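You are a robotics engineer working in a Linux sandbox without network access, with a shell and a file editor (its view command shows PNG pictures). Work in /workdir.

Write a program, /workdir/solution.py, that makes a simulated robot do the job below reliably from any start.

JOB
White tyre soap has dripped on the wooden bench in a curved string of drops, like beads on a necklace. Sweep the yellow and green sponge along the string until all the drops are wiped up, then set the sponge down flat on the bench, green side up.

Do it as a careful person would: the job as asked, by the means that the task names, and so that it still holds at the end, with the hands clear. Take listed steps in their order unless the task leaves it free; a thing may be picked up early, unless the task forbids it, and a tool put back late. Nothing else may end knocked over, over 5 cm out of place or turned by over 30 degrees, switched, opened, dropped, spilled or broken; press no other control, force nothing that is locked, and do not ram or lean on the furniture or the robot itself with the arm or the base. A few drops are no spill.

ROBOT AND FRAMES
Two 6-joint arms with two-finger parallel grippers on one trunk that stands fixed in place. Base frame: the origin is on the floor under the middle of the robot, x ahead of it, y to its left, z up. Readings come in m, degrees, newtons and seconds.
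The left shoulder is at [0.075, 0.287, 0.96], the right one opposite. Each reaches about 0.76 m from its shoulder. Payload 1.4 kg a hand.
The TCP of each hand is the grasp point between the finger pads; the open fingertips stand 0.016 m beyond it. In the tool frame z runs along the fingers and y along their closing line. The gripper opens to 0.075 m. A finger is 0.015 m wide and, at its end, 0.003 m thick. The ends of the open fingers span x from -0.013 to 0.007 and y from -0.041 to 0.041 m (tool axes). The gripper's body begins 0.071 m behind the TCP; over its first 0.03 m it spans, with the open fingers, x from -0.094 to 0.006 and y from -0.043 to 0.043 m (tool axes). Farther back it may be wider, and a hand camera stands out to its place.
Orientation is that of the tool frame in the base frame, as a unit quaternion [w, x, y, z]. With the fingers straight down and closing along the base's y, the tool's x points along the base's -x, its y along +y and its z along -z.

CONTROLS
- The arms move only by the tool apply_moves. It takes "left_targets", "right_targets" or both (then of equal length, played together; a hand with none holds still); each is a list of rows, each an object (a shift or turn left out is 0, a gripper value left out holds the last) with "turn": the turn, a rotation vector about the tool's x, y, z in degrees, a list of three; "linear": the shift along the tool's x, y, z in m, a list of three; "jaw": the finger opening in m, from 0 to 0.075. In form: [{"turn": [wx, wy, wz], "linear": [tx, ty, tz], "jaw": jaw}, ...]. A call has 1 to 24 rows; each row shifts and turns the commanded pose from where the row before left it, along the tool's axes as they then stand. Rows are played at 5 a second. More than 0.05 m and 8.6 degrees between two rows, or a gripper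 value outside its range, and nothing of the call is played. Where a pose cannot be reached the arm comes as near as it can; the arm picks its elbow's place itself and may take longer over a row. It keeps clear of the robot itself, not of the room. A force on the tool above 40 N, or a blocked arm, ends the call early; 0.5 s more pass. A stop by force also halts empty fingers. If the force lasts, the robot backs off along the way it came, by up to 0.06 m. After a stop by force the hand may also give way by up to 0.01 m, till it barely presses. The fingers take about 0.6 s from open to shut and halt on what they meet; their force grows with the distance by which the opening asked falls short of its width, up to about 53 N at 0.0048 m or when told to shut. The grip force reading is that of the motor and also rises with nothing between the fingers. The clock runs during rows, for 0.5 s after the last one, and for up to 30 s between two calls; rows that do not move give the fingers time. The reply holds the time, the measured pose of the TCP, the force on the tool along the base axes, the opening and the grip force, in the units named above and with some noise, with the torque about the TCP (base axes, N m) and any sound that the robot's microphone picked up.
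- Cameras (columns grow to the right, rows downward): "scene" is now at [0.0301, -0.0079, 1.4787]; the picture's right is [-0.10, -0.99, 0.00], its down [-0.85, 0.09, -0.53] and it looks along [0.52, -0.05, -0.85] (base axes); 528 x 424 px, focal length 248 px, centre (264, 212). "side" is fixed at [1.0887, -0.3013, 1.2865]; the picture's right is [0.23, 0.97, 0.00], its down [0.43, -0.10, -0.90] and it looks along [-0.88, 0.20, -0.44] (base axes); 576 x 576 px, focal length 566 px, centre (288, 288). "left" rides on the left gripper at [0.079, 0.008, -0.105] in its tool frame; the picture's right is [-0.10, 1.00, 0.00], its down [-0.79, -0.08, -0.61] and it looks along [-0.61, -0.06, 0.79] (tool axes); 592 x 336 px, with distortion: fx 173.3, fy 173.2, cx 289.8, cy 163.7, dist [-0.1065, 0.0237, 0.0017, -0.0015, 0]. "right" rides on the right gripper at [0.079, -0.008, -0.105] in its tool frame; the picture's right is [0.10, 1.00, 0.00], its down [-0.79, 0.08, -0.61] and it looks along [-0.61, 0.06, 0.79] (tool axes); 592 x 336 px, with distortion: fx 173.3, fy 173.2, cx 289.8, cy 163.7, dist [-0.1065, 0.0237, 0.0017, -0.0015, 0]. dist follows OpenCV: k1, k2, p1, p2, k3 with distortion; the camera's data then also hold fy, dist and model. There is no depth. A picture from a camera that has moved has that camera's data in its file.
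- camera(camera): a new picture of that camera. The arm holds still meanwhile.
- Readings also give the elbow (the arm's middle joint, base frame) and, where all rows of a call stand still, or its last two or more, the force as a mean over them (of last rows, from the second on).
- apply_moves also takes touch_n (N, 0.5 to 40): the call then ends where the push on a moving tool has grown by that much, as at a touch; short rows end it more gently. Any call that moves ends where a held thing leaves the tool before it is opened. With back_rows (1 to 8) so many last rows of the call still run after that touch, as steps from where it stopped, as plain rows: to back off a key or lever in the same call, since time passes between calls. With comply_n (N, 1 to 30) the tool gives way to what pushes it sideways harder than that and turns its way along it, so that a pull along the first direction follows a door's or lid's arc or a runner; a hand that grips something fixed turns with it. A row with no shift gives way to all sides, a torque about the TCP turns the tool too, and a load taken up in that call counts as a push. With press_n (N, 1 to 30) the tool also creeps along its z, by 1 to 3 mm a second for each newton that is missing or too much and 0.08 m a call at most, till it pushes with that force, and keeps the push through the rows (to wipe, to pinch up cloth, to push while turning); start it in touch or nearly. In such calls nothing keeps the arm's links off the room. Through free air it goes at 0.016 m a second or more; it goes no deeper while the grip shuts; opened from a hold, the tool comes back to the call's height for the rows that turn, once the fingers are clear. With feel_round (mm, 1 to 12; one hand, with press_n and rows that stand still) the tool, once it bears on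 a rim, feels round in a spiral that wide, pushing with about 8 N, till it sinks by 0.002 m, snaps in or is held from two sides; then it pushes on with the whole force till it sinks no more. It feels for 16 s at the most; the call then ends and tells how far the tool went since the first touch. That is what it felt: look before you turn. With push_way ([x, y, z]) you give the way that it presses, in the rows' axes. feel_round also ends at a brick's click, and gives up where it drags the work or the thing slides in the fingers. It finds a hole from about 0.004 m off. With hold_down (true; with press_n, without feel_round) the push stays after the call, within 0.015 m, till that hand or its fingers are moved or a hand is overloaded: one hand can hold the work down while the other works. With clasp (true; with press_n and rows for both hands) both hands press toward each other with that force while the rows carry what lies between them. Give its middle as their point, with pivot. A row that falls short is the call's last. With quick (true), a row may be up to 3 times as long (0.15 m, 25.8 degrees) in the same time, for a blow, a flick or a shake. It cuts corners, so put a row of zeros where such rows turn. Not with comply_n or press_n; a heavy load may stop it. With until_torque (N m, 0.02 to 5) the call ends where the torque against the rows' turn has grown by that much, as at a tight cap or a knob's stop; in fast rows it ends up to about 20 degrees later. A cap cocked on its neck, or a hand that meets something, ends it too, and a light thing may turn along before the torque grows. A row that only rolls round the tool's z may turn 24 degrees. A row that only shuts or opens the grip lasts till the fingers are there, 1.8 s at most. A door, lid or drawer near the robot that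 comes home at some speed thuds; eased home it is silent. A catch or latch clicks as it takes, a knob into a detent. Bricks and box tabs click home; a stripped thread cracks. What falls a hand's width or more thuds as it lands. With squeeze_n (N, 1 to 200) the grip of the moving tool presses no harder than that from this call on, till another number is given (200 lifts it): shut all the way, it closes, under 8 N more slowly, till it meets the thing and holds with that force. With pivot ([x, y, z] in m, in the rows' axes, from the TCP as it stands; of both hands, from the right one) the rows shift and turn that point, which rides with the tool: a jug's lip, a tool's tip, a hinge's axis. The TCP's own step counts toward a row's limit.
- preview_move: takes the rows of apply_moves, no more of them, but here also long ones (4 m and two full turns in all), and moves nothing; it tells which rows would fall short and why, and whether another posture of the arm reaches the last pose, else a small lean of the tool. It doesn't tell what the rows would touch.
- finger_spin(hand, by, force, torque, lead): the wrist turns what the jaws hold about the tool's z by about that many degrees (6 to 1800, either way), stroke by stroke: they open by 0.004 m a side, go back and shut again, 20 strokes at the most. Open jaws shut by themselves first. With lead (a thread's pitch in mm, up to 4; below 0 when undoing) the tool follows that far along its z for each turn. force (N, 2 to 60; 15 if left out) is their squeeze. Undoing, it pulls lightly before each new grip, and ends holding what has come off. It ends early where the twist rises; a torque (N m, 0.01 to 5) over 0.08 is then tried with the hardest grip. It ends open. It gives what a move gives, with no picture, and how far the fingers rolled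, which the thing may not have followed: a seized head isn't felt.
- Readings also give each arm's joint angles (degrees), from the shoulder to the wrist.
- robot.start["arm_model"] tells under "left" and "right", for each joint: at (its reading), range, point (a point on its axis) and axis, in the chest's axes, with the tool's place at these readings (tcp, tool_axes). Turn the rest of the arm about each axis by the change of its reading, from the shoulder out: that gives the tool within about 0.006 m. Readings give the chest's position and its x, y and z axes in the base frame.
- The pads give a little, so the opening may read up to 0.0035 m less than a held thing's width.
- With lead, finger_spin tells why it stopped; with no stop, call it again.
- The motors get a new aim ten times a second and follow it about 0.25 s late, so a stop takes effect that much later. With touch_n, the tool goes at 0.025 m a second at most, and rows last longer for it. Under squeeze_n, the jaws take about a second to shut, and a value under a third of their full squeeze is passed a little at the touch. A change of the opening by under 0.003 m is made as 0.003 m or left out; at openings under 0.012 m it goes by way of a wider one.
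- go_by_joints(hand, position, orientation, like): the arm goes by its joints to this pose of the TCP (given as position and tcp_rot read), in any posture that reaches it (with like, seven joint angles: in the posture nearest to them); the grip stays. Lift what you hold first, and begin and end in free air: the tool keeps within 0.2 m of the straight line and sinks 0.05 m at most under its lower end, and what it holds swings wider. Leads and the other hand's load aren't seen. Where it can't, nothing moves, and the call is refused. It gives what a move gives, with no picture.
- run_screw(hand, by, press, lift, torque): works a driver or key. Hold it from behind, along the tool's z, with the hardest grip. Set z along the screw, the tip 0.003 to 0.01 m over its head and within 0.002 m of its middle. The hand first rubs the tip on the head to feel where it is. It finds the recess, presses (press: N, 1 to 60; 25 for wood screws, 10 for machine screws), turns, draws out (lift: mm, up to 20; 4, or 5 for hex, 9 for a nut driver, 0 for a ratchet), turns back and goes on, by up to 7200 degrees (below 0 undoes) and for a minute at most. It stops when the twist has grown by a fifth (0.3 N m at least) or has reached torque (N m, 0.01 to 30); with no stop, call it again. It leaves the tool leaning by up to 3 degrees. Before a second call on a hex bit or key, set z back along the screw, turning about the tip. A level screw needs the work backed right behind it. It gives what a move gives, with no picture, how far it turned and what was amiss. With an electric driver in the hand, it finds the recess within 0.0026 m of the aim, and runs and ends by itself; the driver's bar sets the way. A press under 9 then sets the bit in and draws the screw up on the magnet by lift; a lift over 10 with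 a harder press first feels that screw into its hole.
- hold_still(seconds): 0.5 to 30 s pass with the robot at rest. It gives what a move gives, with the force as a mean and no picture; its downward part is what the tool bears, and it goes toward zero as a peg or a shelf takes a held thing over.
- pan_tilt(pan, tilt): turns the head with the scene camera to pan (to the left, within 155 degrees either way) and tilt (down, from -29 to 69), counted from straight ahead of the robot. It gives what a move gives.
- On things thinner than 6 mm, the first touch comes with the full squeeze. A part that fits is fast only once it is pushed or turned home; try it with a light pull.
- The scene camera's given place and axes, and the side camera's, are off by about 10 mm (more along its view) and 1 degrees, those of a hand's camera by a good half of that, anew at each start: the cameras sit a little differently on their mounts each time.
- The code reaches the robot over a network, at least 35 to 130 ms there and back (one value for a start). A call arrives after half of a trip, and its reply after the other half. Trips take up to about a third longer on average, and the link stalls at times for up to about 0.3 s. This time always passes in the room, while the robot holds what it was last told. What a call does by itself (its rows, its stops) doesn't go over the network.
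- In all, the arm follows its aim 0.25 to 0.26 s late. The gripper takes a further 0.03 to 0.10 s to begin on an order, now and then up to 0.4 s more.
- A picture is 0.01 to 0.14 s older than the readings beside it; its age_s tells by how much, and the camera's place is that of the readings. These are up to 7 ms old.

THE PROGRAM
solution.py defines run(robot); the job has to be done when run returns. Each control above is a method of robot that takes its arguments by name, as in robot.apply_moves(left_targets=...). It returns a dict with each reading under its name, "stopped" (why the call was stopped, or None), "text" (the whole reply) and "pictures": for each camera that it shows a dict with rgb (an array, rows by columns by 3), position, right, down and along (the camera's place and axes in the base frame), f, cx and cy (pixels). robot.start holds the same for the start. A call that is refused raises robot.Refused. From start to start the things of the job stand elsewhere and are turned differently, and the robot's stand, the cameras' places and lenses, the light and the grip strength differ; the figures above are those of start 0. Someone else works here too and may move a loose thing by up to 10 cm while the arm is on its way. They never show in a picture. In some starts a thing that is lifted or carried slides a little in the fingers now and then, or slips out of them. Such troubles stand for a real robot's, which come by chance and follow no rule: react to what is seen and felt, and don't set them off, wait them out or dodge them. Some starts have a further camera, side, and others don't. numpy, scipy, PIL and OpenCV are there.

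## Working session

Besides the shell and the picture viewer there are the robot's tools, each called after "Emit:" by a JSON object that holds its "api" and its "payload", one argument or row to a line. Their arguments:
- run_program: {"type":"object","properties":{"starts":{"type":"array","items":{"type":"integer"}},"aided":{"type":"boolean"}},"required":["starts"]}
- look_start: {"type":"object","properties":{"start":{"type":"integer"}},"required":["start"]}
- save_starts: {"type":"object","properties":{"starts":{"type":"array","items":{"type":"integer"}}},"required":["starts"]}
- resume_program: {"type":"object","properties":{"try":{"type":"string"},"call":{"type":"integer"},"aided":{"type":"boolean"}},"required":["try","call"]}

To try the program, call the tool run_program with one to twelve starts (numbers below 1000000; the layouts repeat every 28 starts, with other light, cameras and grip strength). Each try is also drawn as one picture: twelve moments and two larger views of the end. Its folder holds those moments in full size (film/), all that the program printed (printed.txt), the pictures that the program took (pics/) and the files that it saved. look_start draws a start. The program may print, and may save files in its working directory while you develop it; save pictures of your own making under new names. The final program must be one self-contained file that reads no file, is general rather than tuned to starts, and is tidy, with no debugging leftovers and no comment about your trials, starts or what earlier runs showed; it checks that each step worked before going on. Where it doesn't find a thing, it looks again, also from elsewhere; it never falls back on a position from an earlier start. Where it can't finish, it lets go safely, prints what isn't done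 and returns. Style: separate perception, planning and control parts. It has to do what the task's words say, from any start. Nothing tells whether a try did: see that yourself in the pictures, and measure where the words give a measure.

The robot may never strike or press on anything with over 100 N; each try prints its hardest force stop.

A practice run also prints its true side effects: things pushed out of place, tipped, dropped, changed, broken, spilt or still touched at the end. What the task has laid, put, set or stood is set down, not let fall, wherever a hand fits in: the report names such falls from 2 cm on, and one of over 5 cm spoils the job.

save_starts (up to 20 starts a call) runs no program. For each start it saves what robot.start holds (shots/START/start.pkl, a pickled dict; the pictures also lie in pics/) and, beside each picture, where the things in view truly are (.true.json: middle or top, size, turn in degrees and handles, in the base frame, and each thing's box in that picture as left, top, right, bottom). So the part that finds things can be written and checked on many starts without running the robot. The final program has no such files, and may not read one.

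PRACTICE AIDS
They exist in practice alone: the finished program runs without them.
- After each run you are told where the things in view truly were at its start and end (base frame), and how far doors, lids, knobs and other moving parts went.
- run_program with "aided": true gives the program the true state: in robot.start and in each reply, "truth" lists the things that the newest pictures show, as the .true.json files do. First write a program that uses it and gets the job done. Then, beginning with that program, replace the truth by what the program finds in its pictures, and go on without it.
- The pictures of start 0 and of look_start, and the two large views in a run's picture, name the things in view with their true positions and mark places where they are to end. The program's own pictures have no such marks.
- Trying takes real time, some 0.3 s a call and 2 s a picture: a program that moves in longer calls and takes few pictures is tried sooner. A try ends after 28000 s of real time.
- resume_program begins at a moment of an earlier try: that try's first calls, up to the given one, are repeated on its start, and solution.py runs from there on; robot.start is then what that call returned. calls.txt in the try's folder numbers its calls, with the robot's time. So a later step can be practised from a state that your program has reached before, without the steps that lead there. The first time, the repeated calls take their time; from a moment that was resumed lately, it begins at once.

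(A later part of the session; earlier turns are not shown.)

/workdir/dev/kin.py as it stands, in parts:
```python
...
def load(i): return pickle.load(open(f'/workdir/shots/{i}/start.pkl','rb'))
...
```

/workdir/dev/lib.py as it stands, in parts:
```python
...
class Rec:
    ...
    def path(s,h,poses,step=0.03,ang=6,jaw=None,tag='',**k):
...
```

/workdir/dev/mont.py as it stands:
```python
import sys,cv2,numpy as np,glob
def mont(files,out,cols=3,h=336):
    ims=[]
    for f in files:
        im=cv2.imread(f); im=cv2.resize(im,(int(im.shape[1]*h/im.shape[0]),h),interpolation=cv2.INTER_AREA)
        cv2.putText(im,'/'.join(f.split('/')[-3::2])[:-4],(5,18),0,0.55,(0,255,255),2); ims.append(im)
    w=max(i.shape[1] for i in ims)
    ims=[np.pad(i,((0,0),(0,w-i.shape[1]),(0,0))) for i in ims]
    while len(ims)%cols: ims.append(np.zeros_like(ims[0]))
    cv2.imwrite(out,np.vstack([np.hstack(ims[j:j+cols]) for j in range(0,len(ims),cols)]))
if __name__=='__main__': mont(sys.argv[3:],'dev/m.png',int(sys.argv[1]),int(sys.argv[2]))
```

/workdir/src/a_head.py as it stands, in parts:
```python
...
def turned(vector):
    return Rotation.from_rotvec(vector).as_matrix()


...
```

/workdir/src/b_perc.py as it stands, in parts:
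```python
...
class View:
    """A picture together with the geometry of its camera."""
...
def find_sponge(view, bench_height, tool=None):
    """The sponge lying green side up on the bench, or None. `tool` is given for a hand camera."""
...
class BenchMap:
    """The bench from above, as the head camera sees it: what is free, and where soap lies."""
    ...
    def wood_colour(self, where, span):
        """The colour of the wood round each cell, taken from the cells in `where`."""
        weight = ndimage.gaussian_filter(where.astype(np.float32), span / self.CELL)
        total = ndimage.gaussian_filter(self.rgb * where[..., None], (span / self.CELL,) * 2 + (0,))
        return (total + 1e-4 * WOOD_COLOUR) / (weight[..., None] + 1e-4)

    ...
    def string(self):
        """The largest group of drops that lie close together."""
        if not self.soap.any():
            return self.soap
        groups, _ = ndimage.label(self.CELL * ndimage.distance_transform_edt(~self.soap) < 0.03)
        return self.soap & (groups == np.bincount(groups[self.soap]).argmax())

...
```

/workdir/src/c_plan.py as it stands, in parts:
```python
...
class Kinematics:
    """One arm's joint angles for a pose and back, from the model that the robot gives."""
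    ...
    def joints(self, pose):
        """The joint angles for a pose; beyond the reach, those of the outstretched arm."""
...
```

View /workdir/dev/m2.png

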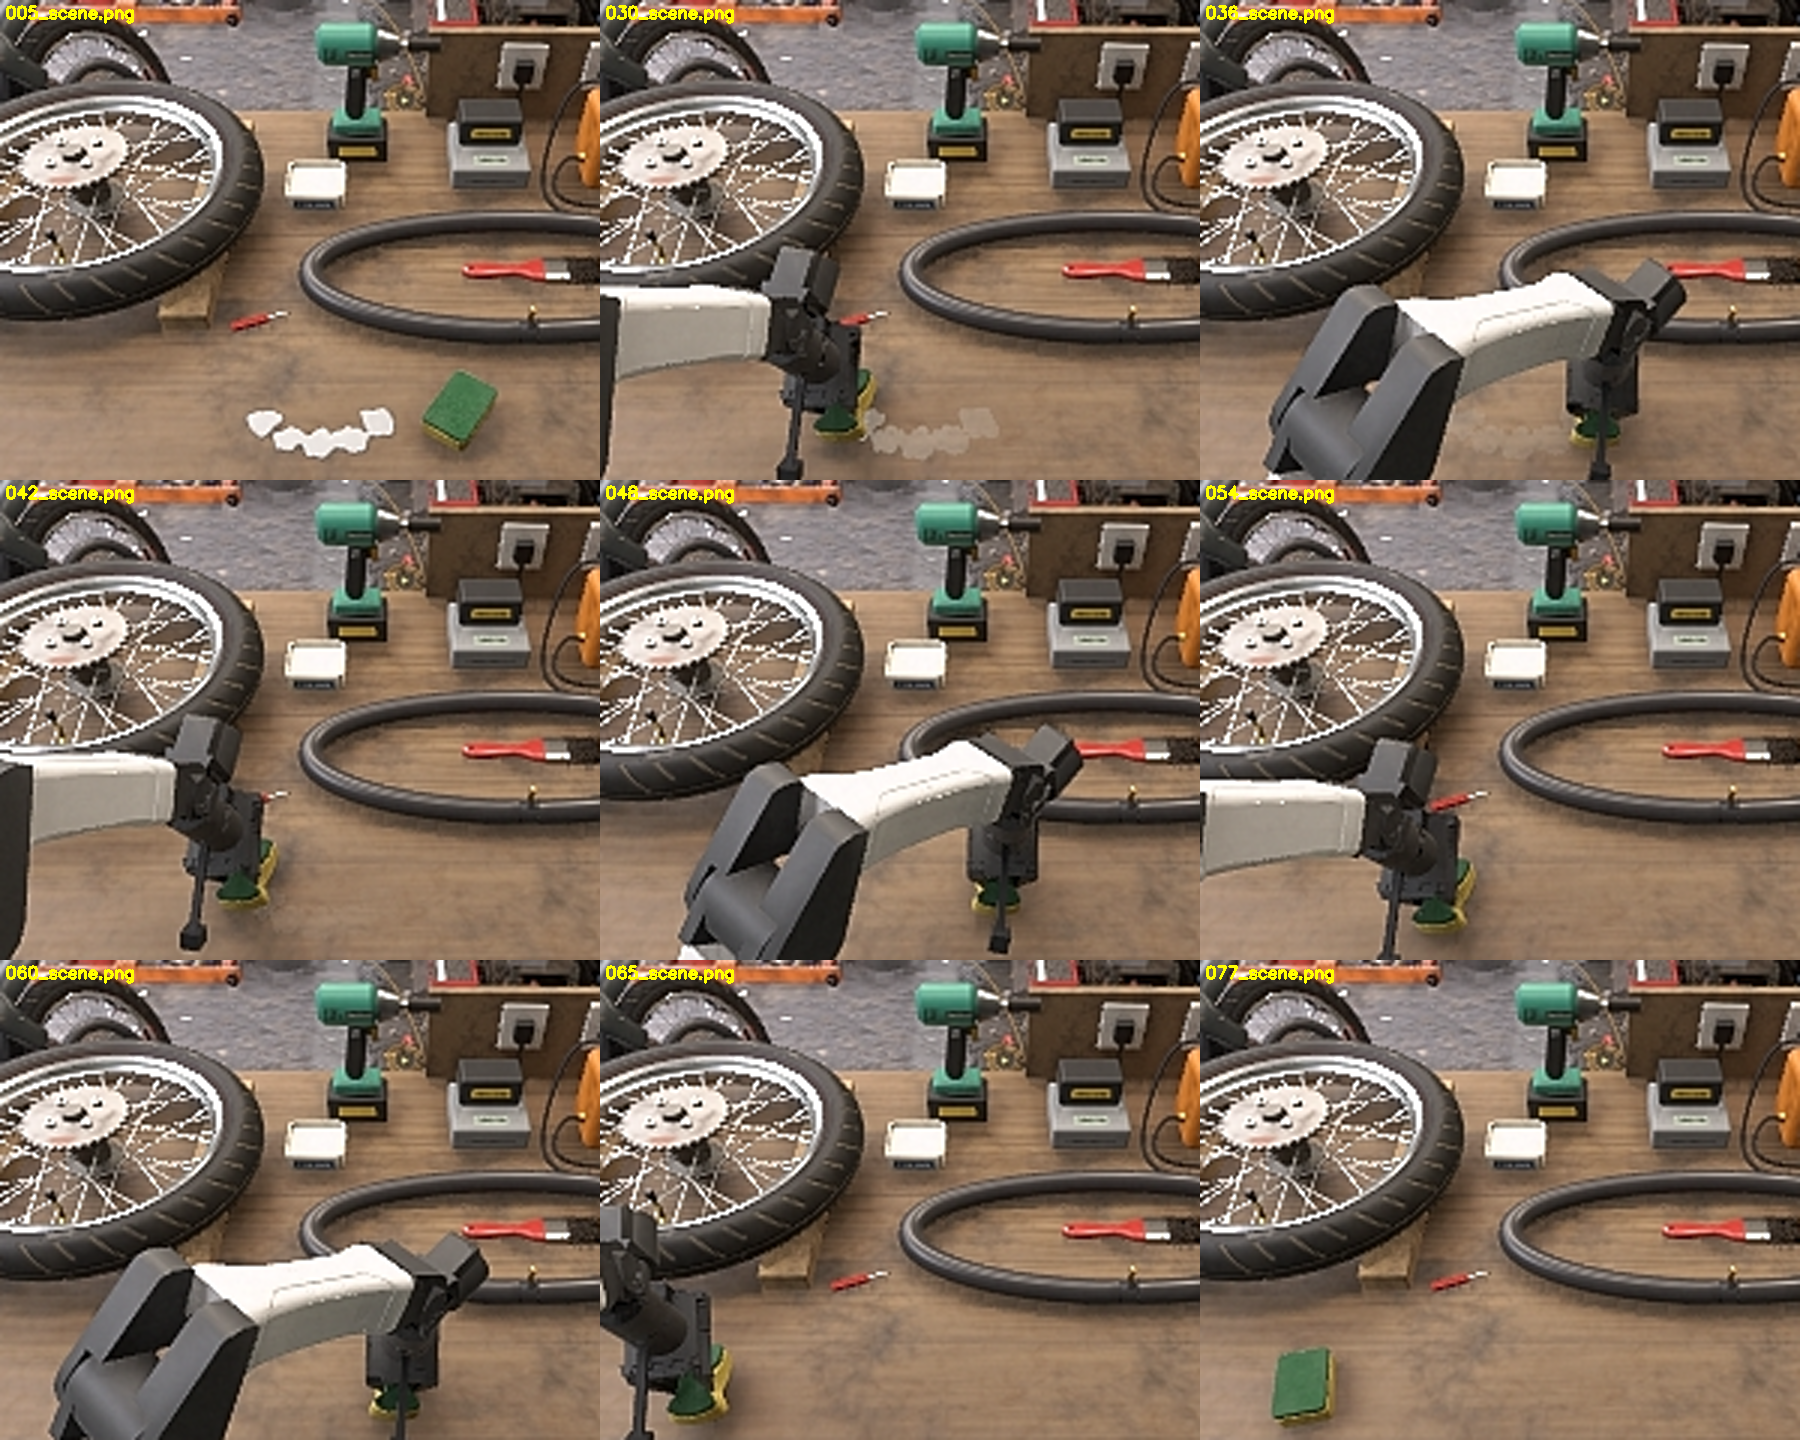

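View /workdir/dev/m.png

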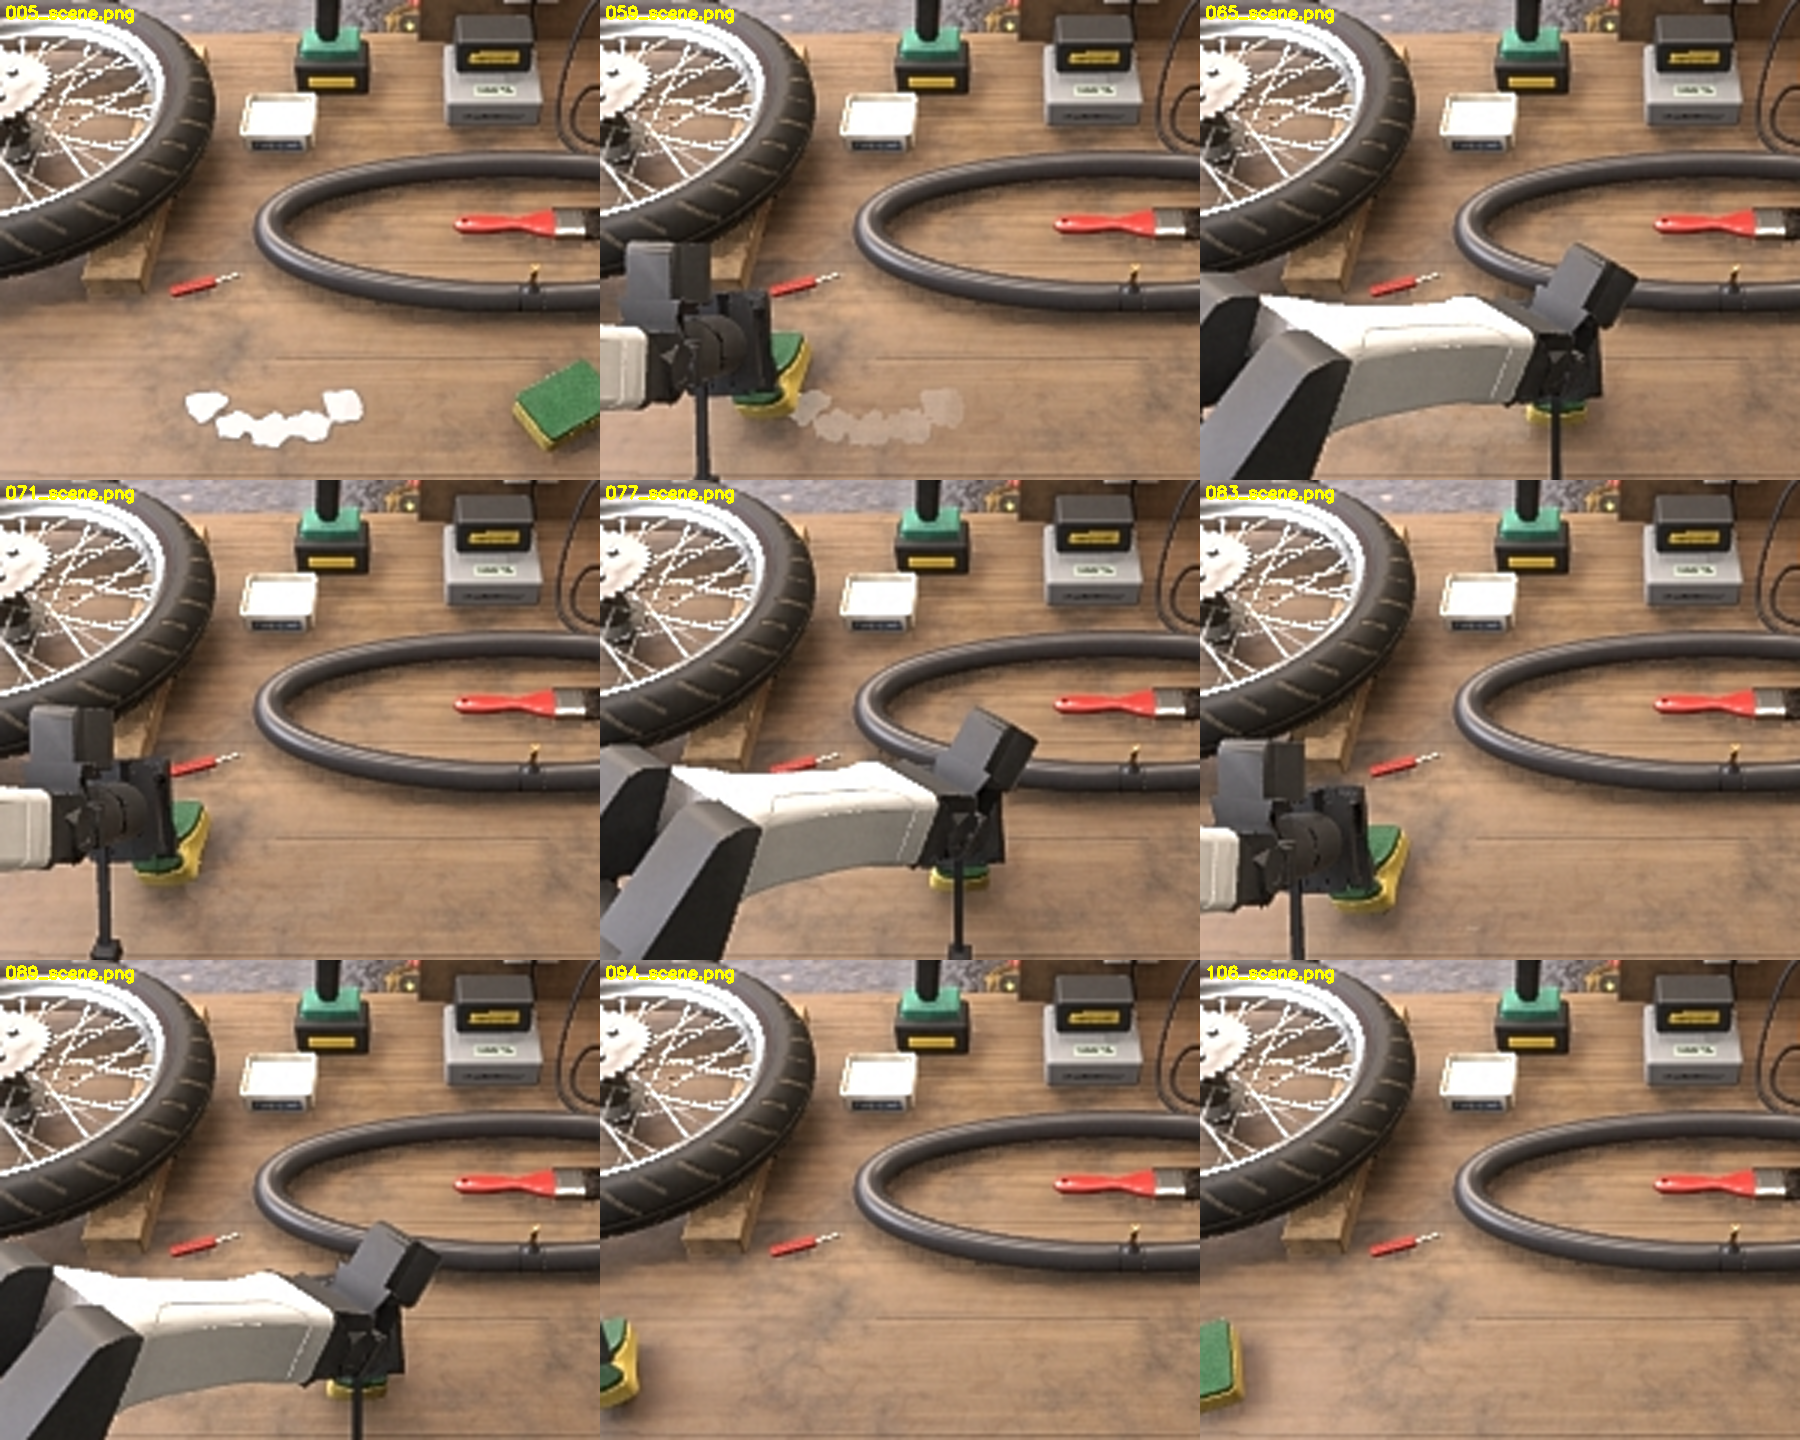

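```bash
cd /workdir && cat > dev/t9.py <<'E'
import sys,pickle,numpy as np
sys.path.insert(0,'/workdir')
src=''.join(open('src/'+f).read() for f in ['a_head.py','b_perc.py','c_plan.py'])
exec(src)
np.set_printoptions(precision=2,suppress=True,linewidth=200,sign=' ')
L=pickle.load(open(sys.argv[1]+'/log.pkl','rb')); side=sys.argv[2]
s=L[0][2]; K=Kinematics(s['arm_model'][side],np.array(s['chest position']))
def rd(r):
    w,x,y,z=r[side+'_tcp_rot']; return np.array(r[side+'_position']),Rotation.from_quat([x,y,z,w]).as_matrix()
aim=rd(s); qa0=K.joints(aim); q0=qa0
for i,(n,k,o) in enumerate(L):
    if n!='apply_moves' or side+'_targets' not in k: continue
    p,R=aim
    for r in k[side+'_targets']:
        p=p+R@np.array(r.get('linear',[0,0,0])); R=R@turned(np.radians(r.get('turn',[0,0,0])))
    aim=p,R
    qa=K.joints(aim); q=K.joints(rd(o))
    print(i,len(k[side+'_targets']),'dAim',np.degrees(qa-qa0),'dq',np.degrees(q-q0),'err',np.degrees(q-qa),(1000*(rd(o)[0]-p)).round(0))
    if o['stopped']: aim=rd(o); qa=q
    qa0,q0=qa,q
E
python3 dev/t9.py runs/006_start0 left | head -50;  python3 dev/t9.py runs/006_start1 right
```

```text
1 15 dAim [-74.63 -18.61  15.97 -10.88  -8.38 -73.39] dq [-74.37 -18.48  15.62 -10.17  -7.96 -72.87] err [ 0.26  0.12 -0.35  0.71  0.43  0.52] [-1. -1.  1.]
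6 24 dAim [ 81.72  51.79 -43.47 -30.11   1.84  22.77] dq [ 81.18  51.05 -42.79 -30.09   1.26  22.01] err [-0.28 -0.62  0.34  0.74 -0.15 -0.24] [-1.  4.  2.]
8 4 dAim [ -2.64  29.65 -47.53  20.59  -0.51  -4.91] dq [ -2.22  28.25 -44.77  18.32   0.15  -4.26] err [ 0.15 -2.02  3.1  -1.54  0.51  0.41] [-0. -0.  5.]
9 1 dAim [-0.31 -5.98 12.58 -6.57 -0.16 -0.26] dq [-0.2  -1.04  5.14 -2.5  -0.2  -0.26] err [ 0.25  2.93 -4.34  2.53  0.47  0.41] [-2. -0. -8.]
10 1 dAim [ -0.13   4.75 -12.58   7.84  -0.07  -0.11] dq [-0.02  1.12 -6.36  4.16  0.06  0.01] err [ 0.36 -0.71  1.89 -1.16  0.6   0.53] [-2. -1. -2.]
11 1 dAim [-0.09 -2.15  5.71 -3.55 -0.05 -0.08] dq [-0.17 -0.54  1.19 -0.79 -0.18 -0.17] err [ 0.29  0.9  -2.63  1.6   0.46  0.44] [-1. -1.  4.]
13 1 dAim [-0.73 -8.19 16.8  -8.62 -0.54  0.22] dq [ -0.84  -7.92  19.67 -10.04  -0.96  -0.12] err [ 0.18  1.17  0.24  0.18  0.04  0.11] [ -4.   1. -14.]
14 1 dAim [  0.02   4.73 -13.26   8.52   0.01   0.02] dq [  0.01   1.13 -11.48   6.85   0.3   -0.02] err [ 0.16 -2.43  2.02 -1.49  0.33  0.07] [ 1. -3. 15.]
15 2 dAim [  0.1   -6.34  18.95 -12.62   0.06   0.09] dq [ -0.02  -3.23  17.68 -11.24  -0.47   0.01] err [ 0.03  0.67  0.75 -0.11 -0.2  -0.01] [ -3.   2. -11.]
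16 2 dAim [ -0.01   5.91 -17.49  11.59  -0.01  -0.01] dq [  0.02   2.61 -14.24   9.37   0.37   0.08] err [ 0.07 -2.63  4.   -2.33  0.18  0.08] [-0. -0.  7.]
18 1 dAim [-0.04 -3.65 11.26 -7.66 -0.39 -0.22] dq [ 0.1  -0.02  7.15 -4.71 -0.26 -0.1 ] err [ 0.2   1.   -0.12  0.62  0.31  0.2 ] [ -4.   2. -10.]
19 1 dAim [ -0.11   5.53 -14.87   9.35  -0.06  -0.1 ] dq [ -0.09   2.34 -12.46   7.12   0.29   0.08] err [ 0.23 -2.19  2.29 -1.62  0.66  0.38] [ 1. -2. 11.]
20 2 dAim [  0.06  -6.85  18.47 -11.63   0.03   0.05] dq [ 0.02 -3.71 16.13 -9.56 -0.38 -0.01] err [ 0.19  0.94 -0.05  0.45  0.25  0.32] [ -3.   1. -10.]
21 2 dAim [ -0.07   6.03 -16.71  10.69  -0.04  -0.06] dq [ -0.06   5.53 -18.86  11.2    0.27  -0.08] err [ 0.21  0.44 -2.2   0.96  0.56  0.29] [ 1. -2.  7.]
23 1 dAim [ 0.12 -5.88 15.1  -8.96  0.37  0.12] dq [ 0.05 -5.13 18.03 -9.89 -0.31 -0.12] err [ 0.13  1.19  0.72  0.04 -0.12  0.05] [ -5.   2. -16.]
24 2 dAim [ -0.1    9.57 -23.96  14.4   -0.05  -0.09] dq [ -0.05   5.04 -18.86  11.08   0.37   0.14] err [ 0.18 -3.35  5.82 -3.27  0.31  0.28] [-1. -0.  5.]
25 2 dAim [  0.05  -7.95  20.35 -12.4    0.03   0.04] dq [ 0.   -3.05 14.22 -8.41 -0.27 -0.12] err [ 0.13  1.56 -0.32  0.72  0.01  0.12] [ -4.   2. -15.]
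26 2 dAim [ -0.02   7.94 -20.35  12.41  -0.01  -0.02] dq [  0.03   3.   -15.44   8.73   0.42   0.15] err [ 0.18 -3.38  4.59 -2.96  0.43  0.29] [ 1. -2. 12.]
28 2 dAim [ -0.02 -11.06  28.06 -17.34  -0.11   0.07] dq [ -0.03  -5.98  22.51 -13.59  -0.59  -0.17] err [ 0.16  1.69 -0.97  0.79 -0.05  0.04] [ -3.   0. -12.]
29 2 dAim [ -0.1    4.05 -13.48   9.44  -0.05  -0.09] dq [ -0.09   1.56 -12.24   8.18   0.26   0.02] err [ 0.18 -0.8   0.27 -0.47  0.27  0.15] [ 1. -2.  7.]
30 2 dAim [ 0.07 -3.9  12.08 -8.19  0.04  0.06] dq [ 0.02 -0.76  9.83 -6.18 -0.22  0.1 ] err [ 0.12  2.34 -1.98  1.53  0.01  0.18] [ -3.   1. -14.]
31 2 dAim [ -0.02   4.33 -13.31   8.98  -0.01  -0.02] dq [  0.07   1.83 -12.66   7.89   0.43  -0.01] err [ 0.21 -0.16 -1.34  0.44  0.45  0.19] [ 1. -3.  9.]
33 2 dAim [ 0.03 -3.31 11.9  -8.51 -0.2   0.  ] dq [-0.1  -1.96 13.08 -8.47 -0.61 -0.01] err [ 0.09  1.19 -0.15  0.48  0.03  0.18] [ -3.   2. -12.]
34 2 dAim [  0.01   6.77 -18.05  11.27   0.01   0.01] dq [  0.04   5.9  -19.93  11.4    0.37   0.13] err [ 0.12  0.32 -2.03  0.61  0.4   0.3 ] [ 2. -2.  8.]
35 2 dAim [  0.06  -6.98  18.19 -11.22   0.03   0.05] dq [ -0.02  -6.51  20.11 -11.46  -0.4   -0.28] err [ 0.05  0.79 -0.11  0.37 -0.03 -0.03] [-2.  1. -8.]
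36 1 dAim [ -0.02   4.61 -12.54   7.93  -0.01  -0.02] dq [  0.07   2.89 -12.81   7.41   0.35   0.16] err [ 0.14 -0.93 -0.38 -0.16  0.33  0.14] [ 2. -3. 12.]
37 8 dAim [ -0.01  -3.66  20.82 -17.15  -0.    -0.01] dq [  0.02  -2.37  20.7  -16.47  -0.35   0.03] err [ 0.17  0.37 -0.5   0.52 -0.02  0.17] [-2. -1. -2.]
38 2 dAim [-0.14  1.09 -5.23  4.15 -0.07 -0.12] dq [-0.15  0.07 -4.75  3.34 -0.09 -0.1 ] err [ 0.15 -0.66 -0.02 -0.29 -0.04  0.18] [ 1. -3.  7.]
39 2 dAim [ 0.01 -1.12  4.21 -3.08  0.    0.01] dq [ 0.02 -0.09  3.73 -2.07 -0.04 -0.01] err [ 0.16  0.38 -0.5   0.72 -0.09  0.17] [-3. -0. -2.]
40 2 dAim [-0.02  1.5  -5.04  3.54 -0.01 -0.02] dq [-0.03  0.26 -4.57  2.48  0.1   0.04] err [ 0.16 -0.86 -0.02 -0.34  0.03  0.24] [ 1. -4.  9.]
42 3 dAim [ 0.  0.  0.  0.  0.  0.] dq [ 0.06  0.27 -1.14  0.82  0.19  0.07] err [ 0.22 -0.59 -1.17  0.48  0.22  0.31] [ 1. -4. 12.]
44 10 dAim [ -8.47 -29.5   48.31 -14.96  29.51  44.58] dq [ -8.57 -28.04  49.34 -15.79  28.96  43.79] err [ 0.13  0.87 -0.14 -0.35 -0.32 -0.49] [-1. -2. -6.]
46 24 dAim [-27.65 -10.48  29.6  -25.28 -14.48 -24.4 ] dq [-26.61 -13.13  29.72 -27.79 -16.28 -22.87] err [ 1.16 -1.77 -0.02 -2.85 -2.12  1.03] [ 13. -18.  18.]
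47 4 dAim [-6.52 -0.73  1.27 -1.03 -3.68 -5.4 ] dq [-6.7  -0.07  0.26 -0.69 -3.92 -5.45] err [ 0.98 -1.11 -1.03 -2.51 -2.35  0.98] [ 19. -16.  18.]
51 24 dAim [ 33.07  14.13 -24.89  17.05  17.65  28.76] dq [ 30.99  13.06 -23.88  19.09  23.7   26.22] err [-1.11 -2.18 -0.02 -0.47  3.7  -1.56] [ 15.  15.  21.]
52 1 dAim [ 1.09  1.22 -2.21  1.37  0.52  1.03] dq [ 1.04  1.31 -2.25  1.27  0.62  1.07] err [-1.16 -2.09 -0.05 -0.57  3.8  -1.52] [ 16.  15.  21.]
56 24 dAim [-31.16 -12.03  21.73 -16.18 -16.46 -27.31] dq [-29.14 -11.53  21.48 -18.22 -22.57 -24.89] err [ 0.86 -1.59 -0.31 -2.61 -2.32  0.9 ] [ 15. -16.  18.]
57 2 dAim [-3.12 -0.25  0.45 -0.39 -1.77 -2.58] dq [-3.33 -0.04  0.11 -0.28 -1.8  -2.81] err [ 0.66 -1.38 -0.65 -2.5  -2.35  0.67] [ 17. -13.  18.]
61 24 dAim [ 31.86  13.84 -24.82  16.84  17.08  27.61] dq [ 30.24  13.15 -24.08  18.49  23.13  25.61] err [-0.97 -2.07  0.09 -0.84  3.7  -1.33] [ 15.  14.  21.]
62 1 dAim [ 1.07  1.22 -2.25  1.38  0.51  1.01] dq [ 1.15  1.19 -2.25  1.29  0.46  1.07] err [-0.9  -2.1   0.09 -0.94  3.64 -1.27] [ 15.  12.  21.]
66 24 dAim [-27.54 -20.69  35.91 -21.04 -14.54 -24.16] dq [-25.5  -20.22  35.68 -23.11 -20.59 -21.73] err [ 1.15 -1.63 -0.13 -3.01 -2.4   1.15] [ 14. -18.  17.]
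67 3 dAim [-5.16 -0.49  0.84 -0.71 -2.92 -4.27] dq [-5.4  -0.04  0.25 -0.62 -3.11 -4.42] err [ 0.91 -1.18 -0.72 -2.91 -2.6   1.  ] [ 18. -16.  17.]
71 24 dAim [ 34.37  14.56 -25.13  17.34  18.25  30.  ] dq [ 32.38  13.7  -24.57  19.98  24.98  27.52] err [-1.07 -2.04 -0.17 -0.27  4.14 -1.48] [ 16.  15.  20.]
72 1 dAim [ 1.11  1.22 -2.18  1.36  0.51  1.06] dq [ 1.14  1.09 -1.95  1.02  0.37  1.08] err [-1.04 -2.16  0.06 -0.61  3.99 -1.46] [ 16.  14.  21.]
76 24 dAim [-42.14 -22.12  24.01  -9.06 -14.35 -24.78] dq [-41.03 -19.28  23.67  -7.84 -18.33 -23.14] err [ 0.07  0.68 -0.28  0.62  0.01  0.18] [-2. -1. -4.]
77 6 dAim [-12.93   2.06  -2.57  -0.35  -5.2   -7.41] dq [-12.76   1.15  -1.96  -0.6   -5.18  -7.45] err [ 0.24 -0.23  0.33  0.36  0.03  0.14] [-2. -3. -1.]
80 4 dAim [-0.28  3.72  1.45 -5.18 -0.16 -0.23] dq [-0.32  3.35  0.79 -4.77 -0.15 -0.25] err [ 0.19 -0.61 -0.34  0.77  0.04  0.12] [ 1. -1.  5.]
81 1 dAim [ 0.05  0.14  1.38 -1.52  0.03  0.04] dq [ 0.05 -0.03  0.86 -1.56  0.04  0.05] err [ 0.19 -0.78 -0.86  0.73  0.05  0.12] [ 5.  0.  9.]
82 1 dAim [ 0.01 -0.13  1.36 -1.23  0.01  0.01] dq [ 0.05  0.05  1.13 -2.04  0.14  0.02] err [ 0.22 -0.6  -1.08 -0.07  0.18  0.13] [  9.   2.  10.]
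83 1 dAim [ 0.02 -0.52  1.22 -0.69  0.01  0.02] dq [-0.07 -0.16  0.87 -1.22 -0.1  -0.01] err [ 0.13 -0.24 -1.43 -0.6   0.07  0.1 ] [ 12.   3.  10.]
2 12 dAim [-60.15 -15.48  12.29 -10.15  -8.44 -58.92] dq [-59.9  -15.37  12.32 -10.2   -8.03 -58.6 ] err [ 0.25  0.11  0.03 -0.05  0.42  0.32] [ 0.  0. -1.]
6 23 dAim [ 54.43  50.69 -46.39  -5.39  24.09 126.14] dq [ 54.01  49.99 -46.14  -5.09  23.36 125.58] err [-0.17 -0.59  0.28  0.25 -0.32 -0.24] [-2. -1.  3.]
8 3 dAim [  2.08  11.3  -10.71   1.96   1.01   4.15] dq [ 2.14 10.6  -9.18  1.09  1.07  4.05] err [-0.11 -1.3   1.81 -0.62 -0.26 -0.34] [-3. -2.  3.]
10 6 dAim [ 0.57  3.65  2.07 -4.6   0.75  0.45] dq [ 0.44  3.56  1.06 -4.53  0.59  0.3 ] err [-0.25 -1.4   0.8  -0.56 -0.42 -0.49] [ 2. -0.  9.]
11 1 dAim [ 0.1  -1.32  3.97 -2.62  0.02  0.1 ] dq [ 0.02 -0.46  3.78 -2.77  0.03  0.19] err [-0.33 -0.53  0.6  -0.7  -0.41 -0.4 ] [ 2. -1.  2.]
12 1 dAim [ 0.09 -0.16 -1.27  1.45  0.02  0.09] dq [ 0.07  0.16 -0.47  0.6   0.02  0.11] err [-0.35 -0.21  1.39 -1.55 -0.4  -0.38] [ 1. -2. -4.]
13 1 dAim [ 0.02  0.09 -1.61  1.53  0.    0.02] dq [ 0.04  0.08 -1.44  1.98  0.07 -0.03] err [-0.33 -0.22  1.57 -1.1  -0.34 -0.43] [-1. -3. -5.]
15 3 dAim [ 0.  0.  0.  0.  0.  0.] dq [-0.07 -0.15 -1.34  1.22 -0.01  0.05] err [-0.4  -0.37  0.23  0.12 -0.34 -0.38] [ 0. -3.  2.]
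16 3 dAim [ 0.  0.  0.  0.  0.  0.] dq [ 0.  0.  0.  0.  0.  0.] err [ 0.  0.  0.  0.  0.  0.] [ 0.  0.  0.]
18 10 dAim [  5.51  -5.15   4.78   2.13  -6.53 -54.97] dq [  5.42  -4.09   4.36   2.05  -6.24 -54.65] err [-0.09  1.06 -0.42 -0.09  0.28  0.33] [ 1. -1. -7.]
20 3 dAim [ 0.17  0.54  3.18 -3.69  0.02  0.17] dq [ 0.02 -0.56  2.94 -2.85 -0.06  0.09] err [-0.24 -0.04 -0.67  0.76  0.2   0.25] [ 1. -2.  3.]
21 2 dAim [ 0.12  0.57  1.23 -1.78  0.02  0.12] dq [ 0.02 -0.32  1.32 -1.49 -0.07 -0.14] err [-0.34 -0.94 -0.58  1.05  0.11 -0.01] [ 2. -3. 10.]
22 1 dAim [ 0.09  0.32  1.   -1.3   0.01  0.09] dq [ 0.03 -0.06  0.83 -1.01  0.07  0.13] err [-0.4  -1.32 -0.75  1.34  0.16  0.03] [ 3. -3. 14.]
23 1 dAim [ 0.08  0.04  0.8  -0.83  0.01  0.08] dq [-0.01 -0.    0.61 -0.77 -0.02 -0.02] err [-0.49 -1.36 -0.95  1.4   0.13 -0.07] [ 4. -3. 15.]
25 3 dAim [ 0.  0.  0.  0.  0.  0.] dq [ 0.19  0.21  0.22 -0.68  0.06 -0.07] err [-0.3  -1.15 -0.73  0.72  0.19 -0.14] [ 5. -1. 12.]
27 4 dAim [ -0.37  -0.87 -14.96  15.76  -0.05  -0.37] dq [ -0.05   0.89 -14.    15.07   0.08  -0.01] err [ 0.01  0.61  0.23  0.04  0.32  0.22] [-1. -1. -6.]
28 2 dAim [ -0.08   1.26 -10.13   8.86  -0.01  -0.08] dq [ 0.06 -0.28 -9.97  8.43  0.11  0.13] err [ 0.15 -0.92  0.4  -0.39  0.44  0.43] [ 1.  1.  6.]
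29 18 dAim [-60.84 -59.96  67.21 -11.06 -16.37 -74.58] dq [-60.48 -58.49  66.46 -10.74 -16.2  -74.35] err [ 0.51  0.55 -0.36 -0.07  0.61  0.66] [ 2. -0. -1.]
```

```bash
cd /workdir && python3 dev/mont.py 3 336 runs/006_start17/pics/0{09,13,18,21,24,28,64,70,73}_left.png runs/006_start0/pics/0{09,48,50,53,57,93}_left.png
```

```text
(no output)
```

View /workdir/dev/m.png

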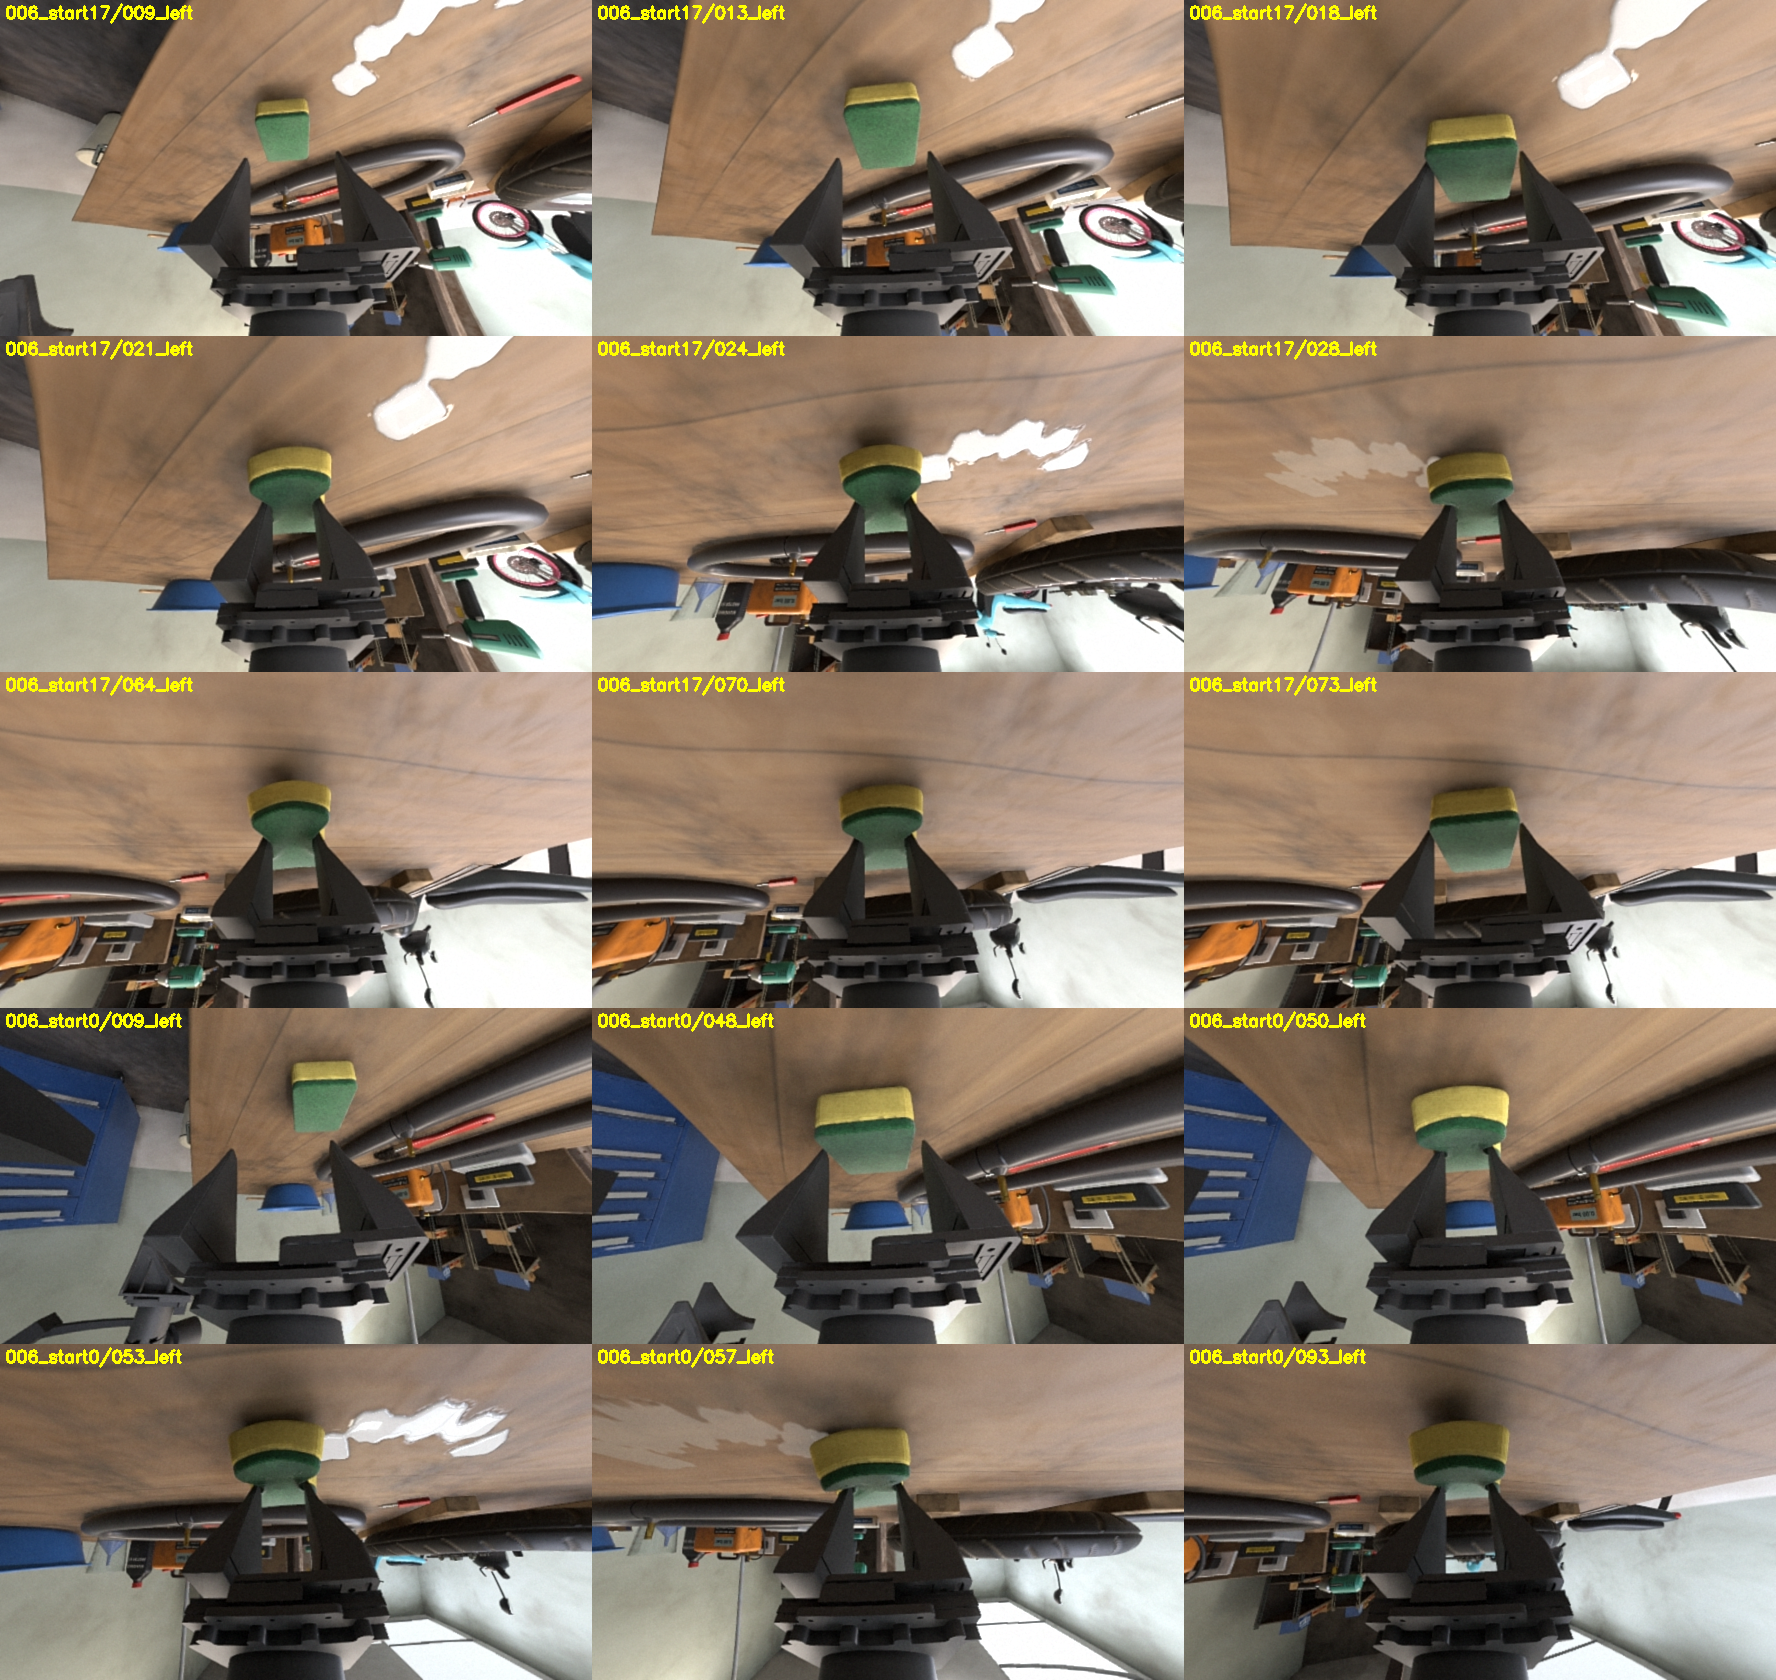

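```bash
cd /workdir && cat > dev/t10.py <<'E'
import sys,pickle,numpy as np
src=''.join(open('src/'+f).read() for f in ['a_head.py','b_perc.py','c_plan.py'])
exec(src)
np.set_printoptions(precision=3,suppress=True,linewidth=200,sign=' ')
def film(b,stained):
    clean=b.wood&~ndimage.binary_dilation(stained|b.soap,iterations=3)&~b.covered
    inner=ndimage.binary_erosion(stained).astype(np.float32)
    w=b.wood_colour(clean,0.015)
    l=b.rgb/w
    sm=lambda a: ndimage.gaussian_filter(a*inner,2)/(ndimage.gaussian_filter(inner,2)+1e-6)
    return sm(l[...,2])[inner>0], sm(l[...,2]/l[...,0])[inner>0]
for run in ['runs/006_start17','runs/006_start0']:
    L=pickle.load(open(run+'/log.pkl','rb'))
    P=[o['pictures']['scene'] for n,k,o in L if n=='camera' and k['camera']=='scene']
    b0=BenchMap(View(P[0]),0.8); st=b0.string()
    for p in P:
        b=BenchMap(View(p),0.8); a,c=film(b,st)
        print(run,np.percentile(a,[0,10,50,90,100]),np.percentile(c,[0,10,50,90,100]))
mx=[]
for s in range(40):
    S=pickle.load(open(f'shots/{s}/start.pkl','rb')); v=View(S['pictures']['scene'])
    b=BenchMap(v,0.8,find_sponge(v,0.8))
    for dx in range(-30,40,8):
        for dy in range(-150,100,20):
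            m=np.roll(st,(dx,dy),(0,1))
            if (b.wood&~b.covered&~ndimage.binary_dilation(b.soap,iterations=3))[ndimage.binary_dilation(m,iterations=8)].all():
                a,c=film(b,m); mx.append((a.max(),c.max(),(a*c).max()))
mx=np.array(mx); print(len(mx),np.percentile(mx,[50,90,99,100],axis=0).T)
E
python3 dev/t10.py
```

```text
runs/006_start17 [ 2.04   2.117  2.189  2.242  2.255] [ 1.359  1.382  1.436  1.462  1.474]
runs/006_start17 [ 0.589  1.209  1.332  1.54   1.676] [ 0.674  0.999  1.156  1.187  1.256]
runs/006_start17 [ 0.289  0.606  1.143  1.206  1.295] [ 0.849  1.054  1.078  1.104  1.561]
runs/006_start17 [ 0.49   0.873  1.076  1.134  1.203] [ 0.648  0.854  1.038  1.048  1.052]
runs/006_start17 [ 0.35   0.722  1.016  1.053  1.11 ] [ 0.772  0.907  1.006  1.017  1.123]
runs/006_start17 [ 0.417  0.741  1.022  1.055  1.12 ] [ 0.735  0.858  1.013  1.024  1.059]
runs/006_start17 [ 0.346  0.468  1.029  1.063  1.079] [ 0.968  0.98   1.015  1.276  1.502]
runs/006_start17 [ 0.946  0.972  1.003  1.022  1.045] [ 0.974  0.982  0.995  1.003  1.008]
runs/006_start17 [ 0.954  0.97   1.001  1.022  1.037] [ 0.971  0.986  0.995  1.004  1.013]
runs/006_start0 [ 1.906  1.944  2.007  2.061  2.092] [ 1.399  1.414  1.456  1.489  1.497]
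runs/006_start0 [ 1.091  1.231  1.287  1.438  1.599] [ 0.719  1.125  1.149  1.168  1.219]
runs/006_start0 [ 0.383  0.595  1.128  1.23   1.308] [ 0.788  0.984  1.033  1.194  1.561]
runs/006_start0 [ 0.846  1.023  1.051  1.078  1.118] [ 0.854  1.018  1.031  1.048  1.075]
runs/006_start0 [ 0.61   0.795  1.02   1.047  1.08 ] [ 0.78   0.875  1.001  1.022  1.104]
runs/006_start0 [ 0.779  0.868  0.991  1.02   1.069] [ 0.696  0.973  0.997  1.006  1.028]
runs/006_start0 [ 0.276  0.333  1.132  1.264  1.288] [ 1.018  1.109  1.255  1.432  1.453]
runs/006_start0 [ 0.969  0.975  1.012  1.035  1.048] [ 0.977  0.99   1.001  1.01   1.022]
runs/006_start0 [ 0.964  0.977  1.008  1.031  1.043] [ 0.975  0.987  0.999  1.008  1.018]
145 [[ 1.053  1.084  1.138  1.245]
 [ 1.027  1.043  1.058  1.062]
 [ 1.06   1.094  1.179  1.257]]/workdir/dev/t10.py:11: RuntimeWarning: invalid value encountered in divide
  return sm(l[...,2])[inner>0], sm(l[...,2]/l[...,0])[inner>0]
```

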